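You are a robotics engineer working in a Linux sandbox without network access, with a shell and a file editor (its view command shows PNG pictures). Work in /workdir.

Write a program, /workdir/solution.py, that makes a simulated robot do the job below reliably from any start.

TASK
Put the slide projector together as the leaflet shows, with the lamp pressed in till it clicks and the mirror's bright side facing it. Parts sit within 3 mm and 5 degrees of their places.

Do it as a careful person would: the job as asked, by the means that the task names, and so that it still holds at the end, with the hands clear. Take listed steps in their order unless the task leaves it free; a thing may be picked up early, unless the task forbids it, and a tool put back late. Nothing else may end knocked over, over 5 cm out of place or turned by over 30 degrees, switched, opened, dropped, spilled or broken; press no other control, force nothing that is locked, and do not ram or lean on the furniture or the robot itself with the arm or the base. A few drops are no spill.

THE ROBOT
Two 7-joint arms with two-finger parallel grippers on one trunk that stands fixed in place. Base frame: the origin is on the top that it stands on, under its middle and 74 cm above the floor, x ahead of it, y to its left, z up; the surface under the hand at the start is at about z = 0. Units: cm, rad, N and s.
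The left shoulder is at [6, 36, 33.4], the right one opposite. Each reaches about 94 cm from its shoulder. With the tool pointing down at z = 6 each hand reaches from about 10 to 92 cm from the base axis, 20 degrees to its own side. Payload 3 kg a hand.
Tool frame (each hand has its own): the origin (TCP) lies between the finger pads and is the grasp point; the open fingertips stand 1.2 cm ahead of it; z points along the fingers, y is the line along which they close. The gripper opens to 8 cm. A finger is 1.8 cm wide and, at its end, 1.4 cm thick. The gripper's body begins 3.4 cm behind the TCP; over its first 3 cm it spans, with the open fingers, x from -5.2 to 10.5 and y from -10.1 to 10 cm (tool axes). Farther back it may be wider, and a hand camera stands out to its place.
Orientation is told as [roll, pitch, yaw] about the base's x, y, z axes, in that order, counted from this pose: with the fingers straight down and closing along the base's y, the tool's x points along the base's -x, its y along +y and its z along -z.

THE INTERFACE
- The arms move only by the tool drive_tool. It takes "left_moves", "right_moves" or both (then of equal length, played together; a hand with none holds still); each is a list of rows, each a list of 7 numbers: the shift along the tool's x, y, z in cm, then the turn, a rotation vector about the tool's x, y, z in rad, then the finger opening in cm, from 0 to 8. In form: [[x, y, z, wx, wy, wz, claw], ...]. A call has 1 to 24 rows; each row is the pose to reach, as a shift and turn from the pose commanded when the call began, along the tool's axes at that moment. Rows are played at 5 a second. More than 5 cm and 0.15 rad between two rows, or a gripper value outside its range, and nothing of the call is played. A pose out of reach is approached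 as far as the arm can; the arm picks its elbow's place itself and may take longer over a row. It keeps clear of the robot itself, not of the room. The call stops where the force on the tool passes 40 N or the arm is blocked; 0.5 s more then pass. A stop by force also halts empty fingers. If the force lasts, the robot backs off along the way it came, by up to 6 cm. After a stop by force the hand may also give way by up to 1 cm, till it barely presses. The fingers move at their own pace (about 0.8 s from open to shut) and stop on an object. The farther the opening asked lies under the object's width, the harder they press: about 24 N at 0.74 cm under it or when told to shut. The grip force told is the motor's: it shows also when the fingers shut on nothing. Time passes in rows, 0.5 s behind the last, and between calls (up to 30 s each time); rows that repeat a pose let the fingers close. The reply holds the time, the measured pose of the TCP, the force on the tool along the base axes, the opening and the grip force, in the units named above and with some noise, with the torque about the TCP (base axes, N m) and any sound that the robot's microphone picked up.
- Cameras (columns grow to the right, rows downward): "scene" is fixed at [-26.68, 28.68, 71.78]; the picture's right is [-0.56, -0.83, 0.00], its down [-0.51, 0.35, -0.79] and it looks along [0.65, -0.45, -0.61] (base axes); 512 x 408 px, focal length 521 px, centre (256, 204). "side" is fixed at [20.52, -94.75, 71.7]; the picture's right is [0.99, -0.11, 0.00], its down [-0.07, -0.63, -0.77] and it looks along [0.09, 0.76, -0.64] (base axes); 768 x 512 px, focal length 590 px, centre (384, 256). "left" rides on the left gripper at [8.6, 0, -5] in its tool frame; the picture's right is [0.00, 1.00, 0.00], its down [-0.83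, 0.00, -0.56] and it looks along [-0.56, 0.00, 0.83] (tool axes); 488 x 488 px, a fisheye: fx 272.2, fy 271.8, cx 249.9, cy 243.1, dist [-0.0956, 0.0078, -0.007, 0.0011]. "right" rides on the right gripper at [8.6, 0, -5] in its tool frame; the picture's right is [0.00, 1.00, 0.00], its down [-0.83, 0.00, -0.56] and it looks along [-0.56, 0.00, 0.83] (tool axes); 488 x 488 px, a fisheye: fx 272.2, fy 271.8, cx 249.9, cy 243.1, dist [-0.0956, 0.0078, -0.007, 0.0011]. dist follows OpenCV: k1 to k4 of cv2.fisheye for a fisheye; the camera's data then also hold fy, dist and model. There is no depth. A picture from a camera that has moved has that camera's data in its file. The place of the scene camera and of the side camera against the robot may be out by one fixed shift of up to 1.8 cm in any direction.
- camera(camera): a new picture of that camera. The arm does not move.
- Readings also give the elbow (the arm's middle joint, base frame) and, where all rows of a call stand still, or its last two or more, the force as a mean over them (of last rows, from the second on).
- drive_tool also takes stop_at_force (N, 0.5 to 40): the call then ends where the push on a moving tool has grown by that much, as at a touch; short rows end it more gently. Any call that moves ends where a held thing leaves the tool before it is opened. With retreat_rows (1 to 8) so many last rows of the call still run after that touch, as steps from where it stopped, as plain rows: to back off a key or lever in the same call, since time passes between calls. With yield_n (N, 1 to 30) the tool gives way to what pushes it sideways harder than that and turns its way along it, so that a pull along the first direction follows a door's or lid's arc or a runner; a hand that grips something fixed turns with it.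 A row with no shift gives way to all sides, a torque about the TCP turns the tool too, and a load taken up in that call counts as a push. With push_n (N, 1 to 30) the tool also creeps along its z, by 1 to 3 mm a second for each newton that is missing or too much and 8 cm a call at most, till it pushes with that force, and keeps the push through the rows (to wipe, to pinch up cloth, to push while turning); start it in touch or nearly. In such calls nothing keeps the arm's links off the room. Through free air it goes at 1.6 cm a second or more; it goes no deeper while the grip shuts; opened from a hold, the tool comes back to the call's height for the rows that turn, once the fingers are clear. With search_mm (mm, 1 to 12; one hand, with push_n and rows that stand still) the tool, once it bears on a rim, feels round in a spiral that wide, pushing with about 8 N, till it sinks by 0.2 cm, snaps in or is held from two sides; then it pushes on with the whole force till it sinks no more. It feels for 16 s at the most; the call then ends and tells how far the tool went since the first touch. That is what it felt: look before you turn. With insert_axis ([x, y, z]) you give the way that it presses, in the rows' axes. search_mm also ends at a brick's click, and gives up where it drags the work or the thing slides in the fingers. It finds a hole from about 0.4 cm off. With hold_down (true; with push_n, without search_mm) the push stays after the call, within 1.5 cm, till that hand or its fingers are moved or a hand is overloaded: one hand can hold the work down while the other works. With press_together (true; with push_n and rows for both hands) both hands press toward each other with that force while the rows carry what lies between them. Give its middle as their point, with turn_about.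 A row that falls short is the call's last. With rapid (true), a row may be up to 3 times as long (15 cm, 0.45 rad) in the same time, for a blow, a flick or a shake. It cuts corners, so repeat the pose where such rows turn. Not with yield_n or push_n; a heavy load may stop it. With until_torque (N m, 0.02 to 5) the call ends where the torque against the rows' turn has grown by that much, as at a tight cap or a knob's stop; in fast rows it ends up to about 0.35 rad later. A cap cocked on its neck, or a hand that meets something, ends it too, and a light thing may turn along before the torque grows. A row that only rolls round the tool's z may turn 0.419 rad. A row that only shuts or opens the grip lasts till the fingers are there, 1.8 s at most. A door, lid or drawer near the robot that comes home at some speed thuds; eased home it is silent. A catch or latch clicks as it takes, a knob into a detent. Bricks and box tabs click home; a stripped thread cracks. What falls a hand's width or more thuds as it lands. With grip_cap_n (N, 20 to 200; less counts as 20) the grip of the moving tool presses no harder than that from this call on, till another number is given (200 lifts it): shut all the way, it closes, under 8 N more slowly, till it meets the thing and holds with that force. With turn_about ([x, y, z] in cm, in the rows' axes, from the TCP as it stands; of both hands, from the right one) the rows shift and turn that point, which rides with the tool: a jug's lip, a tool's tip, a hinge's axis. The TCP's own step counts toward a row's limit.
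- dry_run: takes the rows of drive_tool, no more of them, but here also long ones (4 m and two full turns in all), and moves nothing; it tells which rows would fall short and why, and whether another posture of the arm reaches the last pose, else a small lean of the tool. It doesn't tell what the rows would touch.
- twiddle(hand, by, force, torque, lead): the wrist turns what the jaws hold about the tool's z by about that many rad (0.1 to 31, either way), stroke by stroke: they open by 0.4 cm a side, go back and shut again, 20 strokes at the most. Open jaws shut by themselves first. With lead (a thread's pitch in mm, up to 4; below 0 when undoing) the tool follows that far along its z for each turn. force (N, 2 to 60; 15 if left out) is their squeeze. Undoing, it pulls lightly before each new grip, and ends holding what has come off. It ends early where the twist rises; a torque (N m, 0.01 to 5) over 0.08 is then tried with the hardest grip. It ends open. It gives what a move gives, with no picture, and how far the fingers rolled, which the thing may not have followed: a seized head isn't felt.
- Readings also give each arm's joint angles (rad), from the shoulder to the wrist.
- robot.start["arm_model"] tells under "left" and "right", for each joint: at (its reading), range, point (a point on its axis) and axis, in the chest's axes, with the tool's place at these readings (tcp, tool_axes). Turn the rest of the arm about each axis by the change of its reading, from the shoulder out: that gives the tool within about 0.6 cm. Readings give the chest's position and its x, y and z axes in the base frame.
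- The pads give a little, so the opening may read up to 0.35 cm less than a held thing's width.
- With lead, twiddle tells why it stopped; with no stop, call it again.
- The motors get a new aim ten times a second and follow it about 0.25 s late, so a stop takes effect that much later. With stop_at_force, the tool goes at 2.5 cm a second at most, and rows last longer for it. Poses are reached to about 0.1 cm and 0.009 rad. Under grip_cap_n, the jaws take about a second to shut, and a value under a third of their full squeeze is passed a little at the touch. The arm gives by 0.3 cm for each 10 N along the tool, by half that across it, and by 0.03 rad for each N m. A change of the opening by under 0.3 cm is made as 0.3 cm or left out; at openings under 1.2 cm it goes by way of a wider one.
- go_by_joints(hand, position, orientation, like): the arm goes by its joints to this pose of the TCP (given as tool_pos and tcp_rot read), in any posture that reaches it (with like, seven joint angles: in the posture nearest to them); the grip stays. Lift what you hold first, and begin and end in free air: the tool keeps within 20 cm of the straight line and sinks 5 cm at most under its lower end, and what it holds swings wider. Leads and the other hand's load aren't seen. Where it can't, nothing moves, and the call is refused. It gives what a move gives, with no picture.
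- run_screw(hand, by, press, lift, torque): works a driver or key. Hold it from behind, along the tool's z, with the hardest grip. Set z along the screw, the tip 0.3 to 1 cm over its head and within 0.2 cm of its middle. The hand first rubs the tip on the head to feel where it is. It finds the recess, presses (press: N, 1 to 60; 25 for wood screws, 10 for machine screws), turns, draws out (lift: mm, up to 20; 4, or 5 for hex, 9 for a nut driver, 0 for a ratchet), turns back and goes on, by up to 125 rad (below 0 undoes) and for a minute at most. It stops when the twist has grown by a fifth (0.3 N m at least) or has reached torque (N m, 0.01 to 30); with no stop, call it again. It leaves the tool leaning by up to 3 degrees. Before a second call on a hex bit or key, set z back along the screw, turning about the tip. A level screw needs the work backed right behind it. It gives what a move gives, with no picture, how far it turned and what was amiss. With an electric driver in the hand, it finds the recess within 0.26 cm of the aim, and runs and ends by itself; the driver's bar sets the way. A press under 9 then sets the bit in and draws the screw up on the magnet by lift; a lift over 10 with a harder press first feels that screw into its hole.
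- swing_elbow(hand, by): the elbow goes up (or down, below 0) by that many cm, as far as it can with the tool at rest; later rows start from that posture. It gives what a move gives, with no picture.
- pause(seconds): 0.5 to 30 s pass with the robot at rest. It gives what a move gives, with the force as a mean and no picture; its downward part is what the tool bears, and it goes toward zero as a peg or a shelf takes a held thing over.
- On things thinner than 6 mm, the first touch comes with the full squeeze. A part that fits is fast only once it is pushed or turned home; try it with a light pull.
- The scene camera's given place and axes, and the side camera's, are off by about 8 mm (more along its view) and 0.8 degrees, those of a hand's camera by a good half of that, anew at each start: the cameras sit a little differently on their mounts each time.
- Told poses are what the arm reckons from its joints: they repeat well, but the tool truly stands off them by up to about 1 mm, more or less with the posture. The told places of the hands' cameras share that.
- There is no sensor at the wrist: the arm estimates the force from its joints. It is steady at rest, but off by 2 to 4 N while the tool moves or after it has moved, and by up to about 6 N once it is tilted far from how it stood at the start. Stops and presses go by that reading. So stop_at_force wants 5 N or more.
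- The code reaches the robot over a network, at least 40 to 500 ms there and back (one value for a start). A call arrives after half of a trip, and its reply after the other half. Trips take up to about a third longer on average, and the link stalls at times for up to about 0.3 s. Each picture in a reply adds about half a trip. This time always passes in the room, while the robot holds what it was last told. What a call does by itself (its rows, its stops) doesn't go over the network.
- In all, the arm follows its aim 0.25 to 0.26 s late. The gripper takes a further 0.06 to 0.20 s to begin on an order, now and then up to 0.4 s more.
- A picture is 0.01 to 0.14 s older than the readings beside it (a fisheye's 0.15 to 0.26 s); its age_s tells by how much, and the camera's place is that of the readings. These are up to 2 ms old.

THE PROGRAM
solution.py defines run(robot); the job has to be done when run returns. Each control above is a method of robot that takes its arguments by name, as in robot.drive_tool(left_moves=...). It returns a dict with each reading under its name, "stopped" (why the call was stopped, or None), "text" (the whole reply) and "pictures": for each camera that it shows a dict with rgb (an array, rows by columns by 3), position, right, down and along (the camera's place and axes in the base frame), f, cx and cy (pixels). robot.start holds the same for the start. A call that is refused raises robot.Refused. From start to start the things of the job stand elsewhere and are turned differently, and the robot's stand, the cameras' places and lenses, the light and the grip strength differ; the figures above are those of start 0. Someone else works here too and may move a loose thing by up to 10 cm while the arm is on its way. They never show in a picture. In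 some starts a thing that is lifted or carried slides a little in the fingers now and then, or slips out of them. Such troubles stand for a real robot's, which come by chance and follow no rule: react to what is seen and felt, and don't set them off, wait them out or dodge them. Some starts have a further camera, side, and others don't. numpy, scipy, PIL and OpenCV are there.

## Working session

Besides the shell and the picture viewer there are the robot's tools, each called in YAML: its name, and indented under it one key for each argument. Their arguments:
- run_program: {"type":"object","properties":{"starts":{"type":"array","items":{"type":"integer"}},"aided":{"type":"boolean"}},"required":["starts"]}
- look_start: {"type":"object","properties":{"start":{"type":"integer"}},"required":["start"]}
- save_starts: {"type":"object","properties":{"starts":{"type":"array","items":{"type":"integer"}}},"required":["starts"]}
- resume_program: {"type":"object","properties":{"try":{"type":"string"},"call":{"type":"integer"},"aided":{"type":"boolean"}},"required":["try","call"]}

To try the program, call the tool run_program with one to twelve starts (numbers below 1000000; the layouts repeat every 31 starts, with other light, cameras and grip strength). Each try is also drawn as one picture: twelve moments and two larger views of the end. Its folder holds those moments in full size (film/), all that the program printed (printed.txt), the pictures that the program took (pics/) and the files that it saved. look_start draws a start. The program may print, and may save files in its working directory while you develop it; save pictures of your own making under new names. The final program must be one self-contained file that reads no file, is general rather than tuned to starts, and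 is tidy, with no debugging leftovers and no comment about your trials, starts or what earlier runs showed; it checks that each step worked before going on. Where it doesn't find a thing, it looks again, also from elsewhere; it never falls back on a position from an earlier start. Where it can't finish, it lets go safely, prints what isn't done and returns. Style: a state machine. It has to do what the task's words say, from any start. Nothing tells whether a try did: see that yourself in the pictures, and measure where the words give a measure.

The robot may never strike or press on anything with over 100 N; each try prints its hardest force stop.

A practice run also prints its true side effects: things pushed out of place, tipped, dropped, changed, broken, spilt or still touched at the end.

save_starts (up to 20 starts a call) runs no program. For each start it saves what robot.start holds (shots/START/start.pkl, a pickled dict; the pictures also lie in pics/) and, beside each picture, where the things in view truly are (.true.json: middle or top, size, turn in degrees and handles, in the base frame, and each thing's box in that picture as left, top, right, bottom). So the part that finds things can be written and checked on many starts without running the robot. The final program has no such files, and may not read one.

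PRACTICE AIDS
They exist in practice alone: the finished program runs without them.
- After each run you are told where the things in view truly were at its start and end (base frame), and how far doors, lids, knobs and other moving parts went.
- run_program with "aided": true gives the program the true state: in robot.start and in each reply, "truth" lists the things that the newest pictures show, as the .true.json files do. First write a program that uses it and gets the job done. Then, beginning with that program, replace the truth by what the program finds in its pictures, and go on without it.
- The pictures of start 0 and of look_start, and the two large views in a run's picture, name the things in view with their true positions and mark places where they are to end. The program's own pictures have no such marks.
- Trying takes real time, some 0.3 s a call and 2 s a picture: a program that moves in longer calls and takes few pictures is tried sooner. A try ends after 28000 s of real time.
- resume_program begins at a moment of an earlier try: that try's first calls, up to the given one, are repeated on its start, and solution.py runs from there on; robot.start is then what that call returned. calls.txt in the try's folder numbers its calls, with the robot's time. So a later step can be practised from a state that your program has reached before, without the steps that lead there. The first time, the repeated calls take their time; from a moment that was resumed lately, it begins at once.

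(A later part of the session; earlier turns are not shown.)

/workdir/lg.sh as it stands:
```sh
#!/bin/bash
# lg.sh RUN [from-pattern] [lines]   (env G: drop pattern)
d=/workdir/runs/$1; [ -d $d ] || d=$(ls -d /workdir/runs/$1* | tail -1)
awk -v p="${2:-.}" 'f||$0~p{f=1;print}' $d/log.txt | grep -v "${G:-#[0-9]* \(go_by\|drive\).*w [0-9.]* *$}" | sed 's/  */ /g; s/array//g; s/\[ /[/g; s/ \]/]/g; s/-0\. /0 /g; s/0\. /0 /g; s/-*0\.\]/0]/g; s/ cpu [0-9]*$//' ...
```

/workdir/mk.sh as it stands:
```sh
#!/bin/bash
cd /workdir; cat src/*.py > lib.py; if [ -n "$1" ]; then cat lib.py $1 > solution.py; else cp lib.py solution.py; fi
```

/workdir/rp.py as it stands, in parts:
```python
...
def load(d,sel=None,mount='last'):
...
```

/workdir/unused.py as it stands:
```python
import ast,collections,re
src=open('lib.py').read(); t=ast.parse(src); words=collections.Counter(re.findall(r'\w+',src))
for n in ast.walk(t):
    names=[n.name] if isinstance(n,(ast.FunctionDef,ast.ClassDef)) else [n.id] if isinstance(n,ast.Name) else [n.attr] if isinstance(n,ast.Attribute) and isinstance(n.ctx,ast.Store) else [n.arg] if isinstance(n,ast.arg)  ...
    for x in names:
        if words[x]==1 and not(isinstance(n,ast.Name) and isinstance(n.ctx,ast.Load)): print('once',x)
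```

run_program:
  starts: [109,111,112,113,114,115,116,117,118,119,120,121]
  aided: true

```text
start 109: the program ran to its end; ended at 711 s after 324 calls; force stops 0; side effects: none; picture: runs/035_start109/film.png
truly, at the start (base frame, cm): lamp mirror middle [42.7, 16.5, 4.3], turned -90.0 degrees; condenser lens middle [42.7, 8.5, 4.3], turned -90.0 degrees; heat filter middle [33.7, 16.5, 4.3], turned -90.0 degrees; condenser lens middle [33.7, 8.5, 4.3], turned -90.0 degrees; slide carrier middle [24.7, 8.5, 4.3], turned -90.0 degrees; lens barrel middle [21.4, -21.9, 2.1], turned -84.0 degrees; lamp hood middle [45.4, -51.2, 5.8], turned -50.0 degrees; projector lamp middle [19.3, 1.2, 1.3], turned -66.0 degrees; projector leaflet middle [60.2, -15.0, 13.3], turned -90.0 degrees; projector glass board middle [33.7, 12.5, 1.1], turned -90.0 degrees; projector bed middle [33.7, -15.0, 2.9], turned -90.0 degrees; projector hood board middle [33.4, -45.5, 1.7], turned -87.0 degrees
truly, at the end (base frame, cm): lamp mirror middle [33.7, -2.8, 5.9], turned -90.0 degrees; condenser lens middle [33.7, -10.2, 5.9], turned -90.0 degrees; heat filter middle [33.7, -13.7, 5.9], turned -90.0 degrees; condenser lens middle [33.7, -17.2, 5.9], turned -90.0 degrees; slide carrier middle [33.7, -21.2, 5.9], turned -90.0 degrees; lens barrel middle [33.8, -26.9, 5.4], turned -90.0 degrees; lamp hood middle [33.8, -10.0, 7.5], turned -90.0 degrees; projector lamp middle [33.7, -6.4, 5.8], turned -36.0 degrees
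lamp: fitted
mirror: fitted
condenser: fitted
condenser: fitted
heat filter: fitted
hood: fitted
slide carrier: fitted
lens barrel: fitted
The projector is assembled.

start 111: the program ran to its end; ended at 604 s after 342 calls; force stops 0; side effects: none; picture: runs/035_start111/film.png
truly, at the start (base frame, cm): lamp mirror middle [42.0, 17.1, 4.3], turned -90.0 degrees; condenser lens middle [42.0, 9.1, 4.3], turned -90.0 degrees; heat filter middle [33.0, 17.1, 4.3], turned -90.0 degrees; condenser lens middle [33.0, 9.1, 4.3], turned -90.0 degrees; slide carrier middle [24.0, 9.2, 4.3], turned -90.0 degrees; lens barrel middle [19.5, -28.7, 2.1], turned -167.0 degrees; lamp hood middle [35.2, -49.4, 5.8], turned 105.0 degrees; projector lamp middle [30.3, 5.7, 2.1], turned 175.0 degrees; projector leaflet middle [60.2, -15.3, 13.3], turned -88.0 degrees; projector bed middle [33.7, -15.0, 2.9], turned -90.0 degrees; projector hood board middle [32.1, -44.5, 1.7], turned -87.0 degrees; record player platter middle [98.5, 36.0, 12.7], turned to -0.0 degrees (shut 0.0, open 360.0)
truly, at the end (base frame, cm): lamp mirror middle [33.7, -2.8, 5.9], turned -90.0 degrees; condenser lens middle [33.7, -10.2, 5.9], turned -90.0 degrees; heat filter middle [33.8, -13.7, 5.9], turned -90.0 degrees; condenser lens middle [33.7, -17.2, 5.9], turned -90.0 degrees; slide carrier middle [33.7, -21.2, 5.9], turned -90.0 degrees; lens barrel middle [33.8, -26.9, 5.4], turned -90.0 degrees; lamp hood middle [33.7, -10.1, 7.5], turned -90.0 degrees; projector lamp middle [33.7, -6.4, 5.8], turned -14.0 degrees
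truly, parts that move: record player platter turns from 0 (shut) to 360 (open) degrees: -0 at the start, -0 to -0 on the way, -0 at the end
lamp: fitted
mirror: fitted
condenser: fitted
condenser: fitted
heat filter: fitted
hood: fitted
slide carrier: fitted
lens barrel: the arm does not reach that grasp
lens barrel: the jaws missed it
lens barrel: fitted
The projector is assembled.

start 112: the program ran to its end; ended at 602 s after 337 calls; force stops 0; side effects: none; picture: runs/035_start112/film.png
truly, at the start (base frame, cm): lamp mirror middle [41.7, 15.3, 4.3], turned -96.0 degrees; condenser lens middle [40.8, 7.3, 4.3], turned -96.0 degrees; heat filter middle [32.7, 16.2, 4.3], turned -96.0 degrees; condenser lens middle [31.9, 8.2, 4.3], turned -96.0 degrees; slide carrier middle [22.9, 9.2, 4.3], turned -96.0 degrees; lens barrel middle [27.0, -54.0, 2.9], turned -52.0 degrees; lamp hood middle [36.9, -48.0, 5.9], turned -96.0 degrees; projector lamp middle [46.6, -7.2, 1.3], turned 5.0 degrees; projector leaflet middle [59.9, -12.5, 13.3], turned -91.0 degrees; record player platter middle [98.5, 36.0, 12.7], turned to -0.0 degrees (shut 0.0, open 360.0); projector hood board middle [30.9, -47.3, 1.7], turned -96.0 degrees; projector glass board middle [32.3, 12.2, 1.1], turned -96.0 degrees; projector bed middle [33.7, -15.0, 2.9], turned -90.0 degrees; record player middle [103.0, 36.0, 10.3], turned 0.0 degrees
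truly, at the end (base frame, cm): lamp mirror middle [33.6, -2.8, 5.9], turned -90.0 degrees; condenser lens middle [33.7, -10.2, 5.9], turned -90.0 degrees; heat filter middle [33.7, -13.7, 5.9], turned -90.0 degrees; condenser lens middle [33.7, -17.2, 5.9], turned -90.0 degrees; slide carrier middle [33.7, -21.2, 5.9], turned -90.0 degrees; lens barrel middle [33.7, -26.9, 5.4], turned -90.0 degrees; lamp hood middle [33.6, -10.1, 7.5], turned -90.0 degrees; projector lamp middle [33.7, -6.4, 5.8], turned 29.0 degrees
truly, parts that move: record player platter turns from 0 (shut) to 360 (open) degrees: -0 at the start, -0 to -0 on the way, -0 at the end
lamp: the lift was stopped
lamp: fitted
mirror: it lies otherwise than planned for
mirror: fitted
condenser: fitted
condenser: fitted
heat filter: fitted
hood: fitted
slide carrier: fitted
lens barrel: fitted
The projector is assembled.

start 113: the program ran to its end; ended at 579 s after 331 calls; force stops 0; side effects: none; picture: runs/035_start113/film.png
truly, at the start (base frame, cm): lamp mirror middle [41.5, 5.8, 4.3], turned -96.0 degrees; condenser lens middle [40.7, -2.2, 4.3], turned -96.0 degrees; heat filter middle [32.6, 6.7, 4.3], turned -96.0 degrees; condenser lens middle [31.8, -1.3, 4.3], turned -96.0 degrees; slide carrier middle [22.8, -0.4, 4.3], turned -96.0 degrees; lens barrel middle [18.7, -18.0, 2.1], turned 28.0 degrees; lamp hood middle [32.3, -64.2, 5.7], turned 4.0 degrees; projector lamp middle [15.6, 17.4, 1.3], turned -70.0 degrees; projector leaflet middle [61.3, -26.6, 13.3], turned -89.0 degrees; projector hood board middle [33.5, -53.0, 1.7], turned -87.0 degrees; projector bed middle [33.7, -25.0, 2.9], turned -90.0 degrees; projector glass board middle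 [32.2, 2.7, 1.1], turned -96.0 degrees
truly, at the end (base frame, cm): lamp mirror middle [33.7, -12.8, 5.9], turned -90.0 degrees; condenser lens middle [33.7, -20.2, 5.9], turned -90.0 degrees; heat filter middle [33.7, -23.7, 5.9], turned -90.0 degrees; condenser lens middle [33.7, -27.2, 5.9], turned -90.0 degrees; slide carrier middle [33.7, -31.2, 5.9], turned -90.0 degrees; lens barrel middle [33.8, -36.9, 5.4], turned -90.0 degrees; lamp hood middle [33.7, -20.1, 7.5], turned -90.0 degrees; projector lamp middle [33.7, -16.4, 5.8], turned 144.0 degrees
truly, parts that move: record player platter turns from 0 (shut) to 360 (open) degrees: -0 at the start, -0 to -0 on the way, -0 at the end
lamp: fitted
mirror: fitted
condenser: fitted
condenser: fitted
heat filter: fitted
hood: fitted
slide carrier: fitted
lens barrel: it lies otherwise than planned for
lens barrel: fitted
The projector is assembled.

start 114: the program ran to its end; ended at 639 s after 347 calls; force stops 0; side effects: none; picture: runs/035_start114/film.png
truly, at the start (base frame, cm): lamp mirror middle [42.7, 16.5, 4.3], turned -90.0 degrees; condenser lens middle [42.7, 8.5, 4.3], turned -90.0 degrees; heat filter middle [33.7, 16.5, 4.3], turned -90.0 degrees; condenser lens middle [33.7, 8.5, 4.3], turned -90.0 degrees; slide carrier middle [24.7, 8.5, 4.3], turned -90.0 degrees; lens barrel middle [44.6, -44.1, 2.9], turned 60.0 degrees; lamp hood middle [41.5, -56.1, 5.8], turned -175.0 degrees; projector lamp middle [20.8, -14.6, 1.3], turned -160.0 degrees; projector leaflet middle [60.2, -15.6, 13.3], turned -90.0 degrees; projector glass board middle [33.7, 12.5, 1.1], turned -90.0 degrees; projector bed middle [33.7, -15.0, 2.9], turned -90.0 degrees; projector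 hood board middle [31.7, -46.8, 1.7], turned -100.0 degrees
truly, at the end (base frame, cm): lamp mirror middle [33.7, -2.8, 5.9], turned -90.0 degrees; condenser lens middle [33.6, -10.2, 5.9], turned -90.0 degrees; heat filter middle [33.6, -13.7, 5.9], turned -90.0 degrees; condenser lens middle [33.7, -17.2, 5.9], turned -90.0 degrees; slide carrier middle [33.6, -21.2, 5.9], turned -90.0 degrees; lens barrel middle [33.7, -26.9, 5.4], turned -90.0 degrees; lamp hood middle [33.7, -10.0, 7.5], turned -90.0 degrees; projector lamp middle [33.7, -6.4, 5.8], turned -41.0 degrees
truly, parts that move: record player platter turns from 0 (shut) to 360 (open) degrees: -0 at the start, -0 to -0 on the way, -0 at the end
lamp: fitted
mirror: fitted
condenser: fitted
condenser: fitted
heat filter: fitted
hood: fitted
slide carrier: fitted
lens barrel: the lift was stopped
lens barrel: fitted
The projector is assembled.

start 115: the program ran to its end; ended at 598 s after 337 calls; force stops 0; side effects: none; picture: runs/035_start115/film.png
truly, at the start (base frame, cm): lamp mirror middle [41.1, 10.9, 4.3], turned -100.0 degrees; condenser lens middle [39.8, 3.0, 4.3], turned -100.0 degrees; heat filter middle [32.2, 12.4, 4.3], turned -100.0 degrees; condenser lens middle [30.9, 4.5, 4.3], turned -100.0 degrees; slide carrier middle [22.0, 6.0, 4.3], turned -100.0 degrees; lens barrel middle [19.3, -44.9, 2.9], turned 70.0 degrees; lamp hood middle [41.2, -51.1, 5.8], turned -174.0 degrees; projector lamp middle [24.2, -9.5, 1.3], turned -122.0 degrees; projector bed middle [33.7, -20.0, 2.9], turned -90.0 degrees; projector leaflet middle [60.8, -19.1, 13.3], turned -92.0 degrees; projector hood board middle [31.4, -52.1, 1.7], turned -96.0 degrees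; projector glass board middle [31.6, 8.4, 1.1], turned -100.0 degrees
truly, at the end (base frame, cm): lamp mirror middle [33.6, -7.8, 5.9], turned -90.0 degrees; condenser lens middle [33.7, -15.2, 5.9], turned -90.0 degrees; heat filter middle [33.7, -18.7, 5.9], turned -90.0 degrees; condenser lens middle [33.7, -22.2, 5.9], turned -90.0 degrees; slide carrier middle [33.7, -26.2, 5.9], turned -90.0 degrees; lens barrel middle [33.6, -31.9, 5.4], turned -90.0 degrees; lamp hood middle [33.7, -15.2, 7.5], turned -90.0 degrees; projector lamp middle [33.7, -11.4, 5.8], turned -16.0 degrees
truly, parts that move: record player platter turns from 0 (shut) to 360 (open) degrees: -0 at the start, -0 to -0 on the way, -0 at the end
lamp: fitted
mirror: it lies otherwise than planned for
mirror: fitted
condenser: fitted
condenser: fitted
heat filter: fitted
hood: fitted
slide carrier: fitted
lens barrel: fitted
The projector is assembled.

start 116: the program ran to its end; ended at 608 s after 307 calls; force stops 0; side effects: none; picture: runs/035_start116/film.png
truly, at the start (base frame, cm): lamp mirror middle [42.7, 16.5, 4.3], turned -90.0 degrees; condenser lens middle [42.7, 8.5, 4.3], turned -90.0 degrees; heat filter middle [33.7, 16.5, 4.3], turned -90.0 degrees; condenser lens middle [33.7, 8.5, 4.3], turned -90.0 degrees; slide carrier middle [24.7, 8.5, 4.3], turned -90.0 degrees; lens barrel middle [20.2, -25.2, 2.1], turned 19.0 degrees; lamp hood middle [46.3, -47.0, 5.8], turned -14.0 degrees; projector lamp middle [42.2, -10.2, 1.3], turned 114.0 degrees; projector leaflet middle [60.4, -16.2, 13.3], turned -89.0 degrees; projector bed middle [33.7, -15.0, 2.9], turned -90.0 degrees; projector hood board middle [31.9, -43.9, 1.7],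 turned -87.0 degrees; projector glass board middle [33.7, 12.5, 1.1], turned -90.0 degrees
truly, at the end (base frame, cm): lamp mirror middle [33.7, -2.8, 5.9], turned -90.0 degrees; condenser lens middle [33.7, -10.2, 5.9], turned -90.0 degrees; heat filter middle [33.7, -13.7, 5.9], turned -90.0 degrees; condenser lens middle [33.7, -17.2, 5.9], turned -90.0 degrees; slide carrier middle [33.7, -21.2, 5.9], turned -90.0 degrees; lens barrel middle [33.7, -26.9, 5.4], turned -90.0 degrees; lamp hood middle [33.6, -10.0, 7.5], turned -90.0 degrees; projector lamp middle [33.7, -6.4, 5.8], turned 46.0 degrees
lamp: fitted
mirror: fitted
condenser: fitted
condenser: fitted
heat filter: fitted
hood: fitted
slide carrier: fitted
lens barrel: fitted
The projector is assembled.

start 117: the program ran to its end; ended at 542 s after 316 calls; force stops 1, the hardest at 40 N; side effects: none; picture: runs/035_start117/film.png
truly, at the start (base frame, cm): lamp mirror middle [41.7, 16.2, 4.3], turned -95.0 degrees; condenser lens middle [41.0, 8.2, 4.3], turned -95.0 degrees; heat filter middle [32.7, 16.9, 4.3], turned -95.0 degrees; condenser lens middle [32.1, 9.0, 4.3], turned -95.0 degrees; slide carrier middle [23.1, 9.7, 4.3], turned -95.0 degrees; lens barrel middle [23.8, -48.6, 2.9], turned -99.0 degrees; lamp hood middle [45.0, -44.5, 5.8], turned -157.0 degrees; projector lamp middle [23.4, 14.0, 2.1], turned -24.0 degrees; projector leaflet middle [60.2, -15.0, 13.3], turned -90.0 degrees; projector bed middle [33.7, -15.0, 2.9], turned -90.0 degrees; projector hood board middle [33.5, -43.3, 1.7], turned -89.0 degrees; record player platter middle [98.5, 36.0, 12.7], turned to -0.0 degrees (shut 0.0, open 360.0)
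truly, at the end (base frame, cm): lamp mirror middle [33.7, -2.8, 5.9], turned -90.0 degrees; condenser lens middle [33.7, -10.2, 5.9], turned -90.0 degrees; heat filter middle [33.7, -13.7, 5.9], turned -90.0 degrees; condenser lens middle [33.6, -17.2, 5.9], turned -90.0 degrees; slide carrier middle [33.7, -21.2, 5.9], turned -90.0 degrees; lens barrel middle [33.6, -26.9, 5.4], turned -90.0 degrees; lamp hood middle [33.7, -10.1, 7.5], turned -90.0 degrees; projector lamp middle [33.7, -6.4, 5.8], turned 45.0 degrees
truly, parts that move: record player platter turns from 0 (shut) to 360 (open) degrees: -0 at the start, -0 to -0 on the way, -0 at the end
lamp: fitted
mirror: fitted
condenser: fitted
condenser: fitted
heat filter: fitted
hood: fitted
slide carrier: fitted
lens barrel: fitted
The projector is assembled.

start 118: the program ran to its end; ended at 665 s after 339 calls; force stops 0; side effects: none; picture: runs/035_start118/film.png
truly, at the start (base frame, cm): lamp mirror middle [41.1, 5.9, 4.3], turned -92.0 degrees; condenser lens middle [40.8, -2.1, 4.3], turned -92.0 degrees; heat filter middle [32.1, 6.2, 4.3], turned -92.0 degrees; condenser lens middle [31.8, -1.8, 4.3], turned -92.0 degrees; slide carrier middle [22.8, -1.5, 4.3], turned -92.0 degrees; lens barrel middle [16.7, -47.4, 2.6], turned -68.0 degrees; lamp hood middle [42.2, -58.5, 5.8], turned -76.0 degrees; projector lamp middle [18.4, 14.9, 1.3], turned 126.0 degrees; projector hood board middle [30.9, -55.4, 1.7], turned -81.0 degrees; projector leaflet middle [60.8, -26.1, 13.3], turned -88.0 degrees; projector bed middle [33.7, -25.0, 2.9], turned -90.0 degrees; projector glass board middle [31.9, 2.2, 1.1], turned -92.0 degrees
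truly, at the end (base frame, cm): lamp mirror middle [33.6, -12.8, 5.9], turned -90.0 degrees; condenser lens middle [33.7, -20.2, 5.9], turned -90.0 degrees; heat filter middle [33.7, -23.7, 5.9], turned -90.0 degrees; condenser lens middle [33.7, -27.2, 5.9], turned -90.0 degrees; slide carrier middle [33.7, -31.2, 5.9], turned -90.0 degrees; lens barrel middle [33.7, -36.9, 5.4], turned -90.0 degrees; lamp hood middle [33.8, -20.1, 7.5], turned -90.0 degrees; projector lamp middle [33.7, -16.4, 5.8], turned -98.0 degrees
truly, parts that move: record player platter turns from 0 (shut) to 360 (open) degrees: -0 at the start, -0 to -0 on the way, -0 at the end
lamp: fitted
mirror: fitted
condenser: fitted
condenser: fitted
heat filter: fitted
hood: fitted
slide carrier: fitted
lens barrel: fitted
The projector is assembled.

start 119: the program ran to its end; ended at 658 s after 381 calls; force stops 0; side effects: none; picture: runs/035_start119/film.png
truly, at the start (base frame, cm): lamp mirror middle [42.2, 6.4, 4.3], turned -93.0 degrees; condenser lens middle [41.8, -1.6, 4.3], turned -93.0 degrees; heat filter middle [33.2, 6.8, 4.3], turned -93.0 degrees; condenser lens middle [32.8, -1.1, 4.3], turned -93.0 degrees; slide carrier middle [23.8, -0.7, 4.3], turned -93.0 degrees; lens barrel middle [23.3, -44.9, 2.9], turned -10.0 degrees; lamp hood middle [23.0, -62.2, 5.7], turned -169.0 degrees; projector lamp middle [19.4, 10.7, 2.1], turned -134.0 degrees; projector hood board middle [32.4, -52.7, 1.7], turned -90.0 degrees; projector leaflet middle [61.6, -24.4, 13.3], turned -90.0 degrees; projector bed middle [33.7, -25.0, 2.9], turned -90.0 degrees; projector glass board middle [33.0, 2.9, 1.1], turned -93.0 degrees
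truly, at the end (base frame, cm): lamp mirror middle [33.7, -12.8, 5.9], turned -90.0 degrees; condenser lens middle [33.7, -20.2, 5.9], turned -90.0 degrees; heat filter middle [33.7, -23.7, 5.9], turned -90.0 degrees; condenser lens middle [33.7, -27.2, 5.9], turned -90.0 degrees; slide carrier middle [33.7, -31.2, 5.9], turned -90.0 degrees; lens barrel middle [33.7, -36.9, 5.4], turned -90.0 degrees; lamp hood middle [33.7, -20.1, 7.5], turned -90.0 degrees; projector lamp middle [33.7, -16.4, 5.8], turned 49.0 degrees
lamp: fitted
mirror: it lies otherwise than planned for
mirror: fitted
condenser: fitted
condenser: fitted
heat filter: fitted
hood: fitted
slide carrier: fitted
lens barrel: the arm does not reach that grasp
lens barrel: fitted
The projector is assembled.

start 120: the program ran to its end; ended at 776 s after 374 calls; force stops 0; side effects: none; picture: runs/035_start120/film.png
truly, at the start (base frame, cm): lamp mirror middle [41.3, 6.4, 4.3], turned -93.0 degrees; condenser lens middle [40.8, -1.6, 4.3], turned -93.0 degrees; heat filter middle [32.3, 6.9, 4.3], turned -93.0 degrees; condenser lens middle [31.9, -1.1, 4.3], turned -93.0 degrees; slide carrier middle [22.9, -0.5, 4.3], turned -93.0 degrees; lens barrel middle [17.6, -44.7, 2.7], turned 122.0 degrees; lamp hood middle [20.9, -61.0, 5.8], turned -7.0 degrees; projector lamp middle [46.2, -21.1, 1.3], turned -2.0 degrees; projector hood board middle [31.2, -56.0, 1.7], turned -101.0 degrees; projector leaflet middle [60.2, -25.0, 13.3], turned -90.0 degrees; projector bed middle [33.7, -25.0, 2.9], turned -90.0 degrees; projector glass board middle [32.1, 2.9, 1.1], turned -93.0 degrees
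truly, at the end (base frame, cm): lamp mirror middle [33.7, -12.8, 5.9], turned -90.0 degrees; condenser lens middle [33.6, -20.2, 5.9], turned -90.0 degrees; heat filter middle [33.7, -23.7, 5.9], turned -90.0 degrees; condenser lens middle [33.7, -27.2, 5.9], turned -90.0 degrees; slide carrier middle [33.7, -31.2, 5.9], turned -90.0 degrees; lens barrel middle [33.8, -36.9, 5.4], turned -90.0 degrees; lamp hood middle [33.6, -20.1, 7.5], turned -90.0 degrees; projector lamp middle [33.7, -16.4, 5.8], turned 18.0 degrees
truly, parts that move: record player platter turns from 0 (shut) to 360 (open) degrees: -0 at the start, -0 to -0 on the way, -0 at the end
lamp: fitted
mirror: it lies otherwise than planned for
mirror: fitted
condenser: fitted
condenser: fitted
heat filter: fitted
hood: fitted
slide carrier: fitted
lens barrel: fitted
The projector is assembled.

start 121: the program ran to its end; ended at 695 s after 329 calls; force stops 0; side effects: none; picture: runs/035_start121/film.png
truly, at the start (base frame, cm): lamp mirror middle [41.1, 17.2, 4.3], turned -89.0 degrees; condenser lens middle [41.2, 9.2, 4.3], turned -89.0 degrees; heat filter middle [32.1, 17.1, 4.3], turned -89.0 degrees; condenser lens middle [32.2, 9.1, 4.3], turned -89.0 degrees; slide carrier middle [23.2, 8.9, 4.3], turned -89.0 degrees; lens barrel middle [23.7, -52.5, 2.9], turned 105.0 degrees; lamp hood middle [42.8, -45.1, 5.8], turned 1.0 degrees; projector lamp middle [43.6, -9.1, 1.3], turned -15.0 degrees; projector leaflet middle [60.5, -16.5, 13.3], turned -90.0 degrees; projector glass board middle [32.2, 13.1, 1.1], turned -89.0 degrees; projector bed middle [33.7, -15.0, 2.9], turned -90.0 degrees; projector hood board middle [33.1, -43.6, 1.7], turned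 -85.0 degrees
truly, at the end (base frame, cm): lamp mirror middle [33.6, -2.8, 5.9], turned -90.0 degrees; condenser lens middle [33.6, -17.2, 5.9], turned -90.0 degrees; heat filter middle [33.7, -13.7, 5.9], turned -90.0 degrees; condenser lens middle [33.7, -10.2, 5.9], turned -90.0 degrees; slide carrier middle [33.7, -21.2, 5.9], turned -90.0 degrees; lens barrel middle [33.7, -26.9, 5.4], turned -90.0 degrees; lamp hood middle [33.7, -10.1, 7.5], turned -90.0 degrees; projector lamp middle [33.7, -6.4, 5.8], turned -43.0 degrees
truly, parts that move: record player platter turns from 0 (shut) to 360 (open) degrees: -0 at the start, -0 to -0 on the way, -0 at the end
lamp: fitted
mirror: fitted
condenser: fitted
condenser: fitted
heat filter: fitted
hood: fitted
slide carrier: fitted
lens barrel: fitted
The projector is assembled.
```

```bash
cd /workdir; grep -n "STOP" runs/035_*/log.txt | cut -c1-220; echo; n=$(grep -n "STOP" runs/035_start117/log.txt | head -1 | cut -d: -f1); sed -n "$((n-30)),$((n+14))p" runs/035_start117/log.txt | sed 's/  */ /g' | cut -c1-200; grep -h "^   bed" runs/035_*/log.txt | sed 's/array//g; s/  */ /g' | cut -c1-160
```

```text
runs/035_start112/log.txt:109:   #74 drive l t149 [59.3  22.57 10.83] F [-1.  2. -1.] w 0.03 STOP  the held thing left the tool; the commanded pose is now the measured one 
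runs/035_start114/log.txt:488:   #306 drive r t569 [ 45.91 -41.78   8.5 ] F [-1. -0. -2.] w 1.82 STOP  the held thing left the tool; the commanded pose is now the measured one 
runs/035_start115/log.txt:324:   #202 drive r t361 [ 33.75 -18.68   6.52] F [ 0. -2. -0.] w 5.6 STOP  it sank and bears again, or is held from two sides; the commanded pose is now the measure 
runs/035_start117/log.txt:384:   #241 drive r t418 [ 33.6  -12.09   9.25] F [-1. -2. -2.] w 6.95 STOP  the force on the tool passed its limit at 40 N (the readings are from after the stop); th 

approach hood cpu 81
 #221 go_by r t383 [ 42.09 -28.11 18.61] F [-0. -3. 1.] w 6.61 
 #222 go_by r t384 [ 43.16 -45.29 19.91] F [-1. -1. 0.] w 6.61 
 #223 drive r t386 [ 43.15 -45.3 19.91] F [-3. -1. 0.] w 8.02 
 #224 drive r t387 [ 43.15 -45.3 19.91] F [-3. -1. 0.] w 8.02 
 view 33
 follow hood True 0.65 0.65 [ 44.95 -44.47 4.7 ] tilt 0.00 moved 0.14 0.01
grasp hood cpu 82
 #227 drive r t389 [ 43.09 -45.24 20. ] F [-2. -1. 2.] w 8.02 
 #228 drive r t394 [ 43.11 -45.28 9.7 ] F [-2. -0. 1.] w 8.02 
 #229 drive r t396 [ 43.14 -45.26 7.64] F [-2. -2. 2.] w 8.02 
 #230 drive r t398 [ 43.13 -45.26 7.64] F [-2. -2. 2.] w 6.95 
 #231 drive r t399 [ 43.05 -45.24 9.65] F [ 0. -4. -2.] w 6.95 
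 #232 drive r t401 [ 43.03 -45.21 19.99] F [-1. -2. -2.] w 6.95 
check_grip hood cpu 82
 #233 drive r t402 [ 43.05 -45.21 19.97] F [-1. -2. -2.] w 6.95 
 view 34
 held True 0.34 0.34 [ 0. 0.02 -0.02 0. -0. -0. ]
carry hood cpu 83
 #235 go_by r t405 [ 33.66 -12.03 19.8 ] F [ 2. -3. -2.] w 6.95 
check_grip hood cpu 83
 #236 drive r t406 [ 33.66 -12.05 19.85] F [ 2. -2. -2.] w 6.95 
 view 35
 held True 0.45 0.45 [-0.01 0.01 0. -0. 0. -0. ]
line_up hood cpu 85
 bedfit [-0.09 -0. ]
lower hood cpu 85
 #238 drive r t409 [ 33.53 -12.06 19.88] F [-0. -3. -1.] w 6.95 
 #239 drive r t412 [ 33.6 -12.05 13.16] F [-1. -1. -2.] w 6.95 
 #240 drive r t414 [ 33.62 -12.07 12.2 ] F [-2. -3. -0.] w 6.95 
 #241 drive r t418 [ 33.6 -12.09 9.25] F [-1. -2. -2.] w 6.95 STOP the force on the tool passed its limit at 40 N (the readings are from after the stop); th 
 above 0.02 [-0. -0.04]
release hood cpu 85
 #242 drive r t419 [ 33.61 -12.09 9.23] F [-0. -2. 1.] w 7.94 
 #243 drive r t420 [ 33.62 -12.08 11.21] F [-1. -4. 0.] w 7.94 
 #244 drive r t422 [ 33.63 -12.07 19.83] F [-0. -2. -0.] w 7.94 
inspect hood cpu 85
 #245 drive r t423 [ 33.59 -12.15 19.85] F [ 0. -2. -1.] w 7.94 
 view 36
 sits hood True 0.56 0.57 [ 0.02 -0.02 -0.01 0. -0. -0.01] 
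advance hood cpu 85
choose slide carrier cpu 85
 move slide carrier left final w 5.6 [0. 0. 1.25] [ 0.3 0. -0.96] take [22.96 9.69 5.06] [ 0.03 0.29 -0.96] 7.4 put [ 33.69 -21.17 6.64] [-0. 0.3 -0.96] 6.6
approach slide carrier cpu 91
 #247 go_by r t431 [ 47.4 -32.1 37.62] F [-1. -3. 1.] w 7.94 
 bed [ 33.63 -15.01 0. ] -1.5702 [([ 0.47, 0.81, 0.19, -0.01, 0. , 0. ]), ([-0.25, 0.4 , -0.97, -0. , 0. , 0. ])]
 bed [ 33.69 -15.02 0.01] -1.5708 [([ 0.39, 0.27, -0.1 , 0. , -0. , -0.01]), ([ 0.02, 0.57, -0.36, -0. , -0. , 0. ])]
 bed [ 33.7 -15.04 0.03] -1.5710 [([-0.06, 0.13, -0.39, -0. , 0.01, 0. ]), ([ 0.16, 0.32, -1.35, -0. , 0. , 0. ])]
 bed [ 33.69 -24.99 -0. ] -1.5720 [([-0.12, 0.04, 0.19, -0.01, 0.01, -0.01]), ([-0.1 , -0.12, -0.03, -0. , -0. , -0. ])]
 bed [ 33.67 -15.02 0.04] -1.5720 [([-0.43, 0.31, 0.3 , 0. , 0. , -0. ]), ([-0.13, -0.28, 0.23, -0. , 0. , 0. ])]
 bed [ 33.66 -20. -0.01] -1.5734 [([-0.13, 0.29, -1.23, -0.01, 0.01, -0.01]), ([ 0.21, 0.23, -0.21, -0. , 0. , -0. ])]
 bed [ 33.66 -14.99 0.03] -1.5713 [([ 0.17, 0.23, 0.58, 0. , 0.01, -0.01]), ([ 0.45, 0.33, -0.61, -0. , 0. , 0. ])]
 bed [ 33.67 -14.97 -0. ] -1.5686 [([ 0.22, -0.88, -0.2 , -0.01, 0.01, -0. ]), ([-0.12, 0.47, 0.41, 0. , 0. , -0. ])]
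 bed [ 33.69 -24.97 -0. ] -1.5685 [([-0.51, -0.4 , 0.14, -0. , 0.01, -0. ]), ([ 0.23, -0.06, 0.86, -0. , -0. , 0.01])]
 bed [ 33.74 -25. 0.04] -1.5716 [([-0.28, 0.03, 0.75, -0. , 0. , -0. ]), ([ 0.11, -0.08, -0.96, -0. , 0.01, 0. ])]
 bed [ 33.69 -24.99 -0.01] -1.5692 [([0.01, 0.04, 0.45, 0. , 0. , 0. ]), ([-0.25, -0.1 , 0.75, -0.01, -0.01, -0. ])]
 bed [ 33.65 -15.01 0.04] -1.5712 [([-0.16, -0.08, 0.17, -0.01, 0.01, 0. ]), ([ 0.17, 0.15, -0.37, -0.01, 0. , 0. ])]
```

```bash
cd /workdir; grep -n "passed its limit" runs/0[23]*/log.txt | sed 's/  */ /g; s/(the readings.*//' | cut -c1-200; echo; grep -h -B1 "^      above" runs/03[45]*/log.txt | grep drive | awk '{print}' | grep -c TOUCH; grep -h -B1 "^      above" runs/03[45]*/log.txt | grep drive | grep -vc TOUCH; sed -n 236,246p runs/035_start117/calls.txt | cut -c1-400
```

```text
runs/020_start30/log.txt:152: #102 drive l t187 [ 33.7 -11.6 10.39] F [0. 0. 0.] w 0.48 STOP the force on the tool passed its limit at 50 N 
runs/021_start10/log.txt:439: #268 drive l t468 [33.65 -1.49 7.83] F [-1. -3. 2.] w 5.63 STOP the force on the tool passed its limit at 84 N 
runs/021_start10/log.txt:785: #478 drive r t858 [ 33.79 -38.69 7.29] F [-1. -1. 3.] w 4.3 STOP the force on the tool passed its limit at 40 N 
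runs/027_start23/log.txt:356: #218 drive r t378 [ 33.69 -12.04 9.31] F [ 0. -1. -2.] w 6.96 STOP the force on the tool passed its limit at 40 N 
runs/028_start27/log.txt:692: #419 drive r t853 [ 16.06 -18.99 4.54] F [ 0. 1. -0.] w 4.22 STOP the force on the tool passed its limit at 40 N 
runs/032_start4/log.txt:827: #534 go_by l t1099 [32.04 -7.89 13.46] F [-2. -3. 3.] w 0.0 STOP the force on the tool passed its limit at 62 N 
runs/035_start117/log.txt:384: #241 drive r t418 [ 33.6 -12.09 9.25] F [-1. -2. -2.] w 6.95 STOP the force on the tool passed its limit at 40 N 

247
10
236 406.1 s drive_tool
237 406.2 s camera
238 408.7 s drive_tool
239 412.3 s drive_tool
240 413.9 s drive_tool
241 417.8 s drive_tool
242 419.2 s drive_tool
243 420.1 s drive_tool
244 421.9 s drive_tool
245 422.7 s drive_tool
246 422.8 s camera
```

```bash
cd /workdir; ./lg.sh 035_start111 "the arm does not reach" 60; echo ------; ./lg.sh 035_start114 "the held thing left" 50
```

```text
TROUBLE the arm does not reach that grasp
recover lens barrel
choose lens barrel
 move lens barrel left relay w 4.5 rough [-0.38 0.03 -2.28] [0.88 -0.01 0.48] take [21.79 -28.25 2.53] [-0.47 -0.1 -0.88] 6.3 put [60.28 26.94 2.53] [-0.48 0.01 -0.88] 5.5
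approach lens barrel
 view 42
 follow lens barrel True 0.64 0.62 [19.57 -28.79 2.15] tilt 0.00 moved 0.06 0.00
grasp lens barrel
TROUBLE the jaws missed it
recover lens barrel
choose lens barrel
seek lens barrel
 view 43
 search lens barrel 0.53 (([20.8 , -20.65, 1.88]), ([-0.94, 0.34, -0.01])) 1s
 view 44
 follow lens barrel True 0.53 0.53 [20.74 -20.59 2.15] tilt 0.00 moved 0.28 0.02
choose lens barrel
 move lens barrel left final w 4.3 [-0.69 0 2.6] [0.97 0 -0.26] take [18.36 -19.54 2.82] [0.16 -0.32 -0.93] 6.1 put [33.69 -29.46 6.08] [0 0.26 -0.97] 5.3
approach lens barrel
 view 45
 follow lens barrel True 0.54 0.53 [20.66 -20.62 2.15] tilt 0.00 moved 0.09 0.00
grasp lens barrel
check_grip lens barrel
 view 46
 held True 0.39 0.40 [0.1 -0.04 -0.1 0 -0.01 0]
carry lens barrel
check_grip lens barrel
 view 47
 held True 0.37 0.38 [0.01 -0.01 0.02 0 -0.01 0]
line_up lens barrel
 bedfit [-0.04 0]
lower lens barrel
 #328 drive l t582 [33.69 -29.54 6.09] F [1. 0 -1.] w 4.29 TOUCH 
 above 0.12 [-0.01 -0.02]
feel lens barrel
 view 48
 held True 0.37 0.37 [0 0 0 0 0 0]
 above 0.12 [-0.01 -0.02]
release lens barrel
inspect lens barrel
 view 49
 sits lens barrel True 0.54 0.55 [-0.02 0.03 0.03 0 -0.01 0] 
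advance lens barrel
choose lens barrel
review lens barrel
 view 50
 sits hood True 0.60 0.62 [-0.02 -0.03 0.03 0 0 0] 
 sits slide carrier True 0.61 0.62 [0.01 0.03 0 0 0 0] 
 sits lens barrel True 0.43 0.44 [-0.01 0.09 0.05 0 0 0] 
finish lens barrel
------
 #306 drive r t569 [45.91 -41.78 8.5] F [-1. 0 -2.] w 1.82 STOP the held thing left the tool; the commanded pose is now the measured one 
TROUBLE the lift was stopped
recover lens barrel
choose lens barrel
seek lens barrel
 view 45
 search lens barrel 0.62 (([44.75, -43.87, 2.79]), ([0.52, 0.85, 0.01])) 1s
 view 46
 follow lens barrel True 0.62 0.62 [44.68 -43.82 2.95] tilt 0.00 moved 0.19 0.01
choose lens barrel
 move lens barrel right final w 4.3 [0 0 2.6] [0.97 0 -0.26] take [46.02 -41.6 2.95] [-0.35 -0.09 -0.93] 6.1 put [33.65 -29.45 5.43] [-0.25 0.26 -0.93] 5.3
approach lens barrel
 view 47
 follow lens barrel True 0.52 0.48 [44.77 -43.8 3.01] tilt 0.05 moved 0.11 0.05
grasp lens barrel
check_grip lens barrel
 view 48
 held True 0.32 0.35 [-0.03 -0.02 0.02 0 0 0]
carry lens barrel
check_grip lens barrel
 view 49
 held True 0.32 0.33 [0.06 -0.02 0.01 0 0.01 0]
line_up lens barrel
 bedfit [0.03 0]
lower lens barrel
 #335 drive r t622 [33.68 -29.47 5.53] F [-1. 0 1.] w 4.32 TOUCH 
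 above 0.12 [-0.03 0.03]
feel lens barrel
 view 50
 held True 0.29 0.32 [0 0 0 0 0 0]
 above 0.12 [-0.03 0.03]
release lens barrel
inspect lens barrel
 view 51
 sits lens barrel True 0.49 0.51 [-0.01 0.01 0.01 0 -0.01 0] 
advance lens barrel
choose lens barrel
review lens barrel
 view 52
 sits hood True 0.61 0.61 [-0.05 0.08 0 -0.01 0 -0.01] 
 sits slide carrier True 0.71 0.70 [0 0 0 0 0 0] 
 sits lens barrel True 0.49 0.50 [0.01 -0.02 0 0 0 0] 
finish lens barrel
```

```bash
cd /workdir; G=zzzz ./lg.sh 035_start111 "view 42" 16; python - <<'EOF'
import pickle,glob
for n in (41,42,43,44):
    f=glob.glob(f'/workdir/runs/035_start111/v{n:03d}*')[0]; d=pickle.load(open(f,'rb'))
    print(n,[(t['centre'],t.get('turn') or t.get('yaw')) for t in d['truth'] if t['name']=='lens barrel'])
EOF
cat rp.py | head -50
```

```text
 view 42
 follow lens barrel True 0.64 0.62 [19.57 -28.79 2.15] tilt 0.00 moved 0.06 0.00
grasp lens barrel
 #287 drive l t505 [21.79 -28.28 15.54] F [2. -1. 0] w 6.27 
 #288 drive l t510 [21.86 -28.49 4.57] F [2. 0 0] w 6.27 
 #289 drive l t512 [21.79 -28.33 2.51] F [2. -1. 1.] w 6.27 
 #290 drive l t516 [21.8 -28.34 2.49] F [2. -1. 1.] w 0.0 
 #291 drive l t518 [21.8 -28.33 2.49] F [2. -1. 1.] w 6.3 
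 #292 drive l t518 [21.87 -28.47 4.51] F [2. -2. -1.] w 6.3 
 #293 drive l t520 [21.8 -28.34 15.5] F [2. 0 -1.] w 6.3 
TROUBLE the jaws missed it
recover lens barrel
choose lens barrel
seek lens barrel
 #294 go_by l t522 [43.18 -7.66 36.21] F [2. -2. 0] w 6.3 
 #295 go_by l t524 [45.61 20.77 49.76] F [0 2. -2.] w 6.3 
41 [([19.5, -28.7, 2.1], -167.0)]
42 [([19.5, -28.7, 2.1], -167.0)]
43 [([20.6, -20.6, 2.2], 160.0)]
44 [([20.6, -20.6, 2.2], 160.0)]
from dev import *
import glob,sys,os
BYNAME={k.name:k for k in KINDS.values()}
def rundir(s): return '/workdir/runs/'+s if os.path.isdir('/workdir/runs/'+s) else sorted(glob.glob('/workdir/runs/*'+s+'*' if '_' in s else '/workdir/runs/'+s+'_*'))[-1]
def load(d,sel=None,mount='last'):
    fr=FR(num(d)); A={k:Arm(fr,k) for k in('left','right')}; A['left'].other,A['right'].other=A['right'],A['left']; V=[]
    fs=sorted(glob.glob(d+'/v*.pkl')); R=[pickle.load(open(f,'rb')) for f in fs]
    for n,(f,r) in enumerate(zip(fs,R)):
        if sel is not None and n not in sel: continue
        a=A[r['side']]; a.tool,a.joints,a.width=r['tool'],r['q'],r['width']; a.other.joints=r['oq']; a.other.tool=a.other.chain.tool(r['oq'])
        v=View(a,r['pic']); v.tag=f.split('_')[-1][:-4]; v.side=r['side']; v.n=n; v.r=r
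        v.things=[Thing(BYNAME[k],P,ft) for k,P,ft in r['things']]; V.append(v)
    if mount=='last':
        for r in R: A[r['side']].mount=r['mount']
        if os.path.exists(d+'/cal.pkl'):
            c=pickle.load(open(d+'/cal.pkl','rb'))
            for s in A: A[s].mount=c[s]
            for v in V:
                B=[t.pose for t in v.things if t.kind is BED]
                for t in v.things:
                    if t.kind is BED or t.fitted: t.pose=c['bed']@inv(B[0])@t.pose
    return A,V
def show(V,scale=1,n=4,crop=None,things=True,f='view/sheet.png'):
    ims=[]
    for v in V:
        im=overlay(v,v.things if things is True else things or [],scale,crop); cv2.putText(im,'%d %s'%(v.n,v.tag),(5,18),0,.6,(255,255,0),2); ims.append(im)
    save(f,grid(ims,n))
if __name__=='__main__':
    d=rundir(sys.argv[1]); A,V=load(d,eval(sys.argv[2])); sc=float(sys.argv[3]) if len(sys.argv)>3 else 1
    show(V,sc,int(4/sc),things=len(sys.argv)<5)
```

```bash
cd /workdir; cp -r src src_old8; ./mk.sh; awk 'length>120' solution.py; python unused.py; grep -n -i "truth\|open(\|pickle\|debug\|trial\|log(" solution.py; tail -5 solution.py; wc -l solution.py; python -c "import solution"; md5sum solution.py
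```

```text
411:        light = np.log(cv2.GaussianBlur(self.rgb, (0, 0), 0.7) + 3)
            self.travel(self.arms[0], PARKED['left'], None if self.bed else ANY_LEAFLET)


def run(robot):
    Job(robot).run()
1958 solution.py
aec22407445d9dfa35e26fb9d3cc6ee1  solution.py
```

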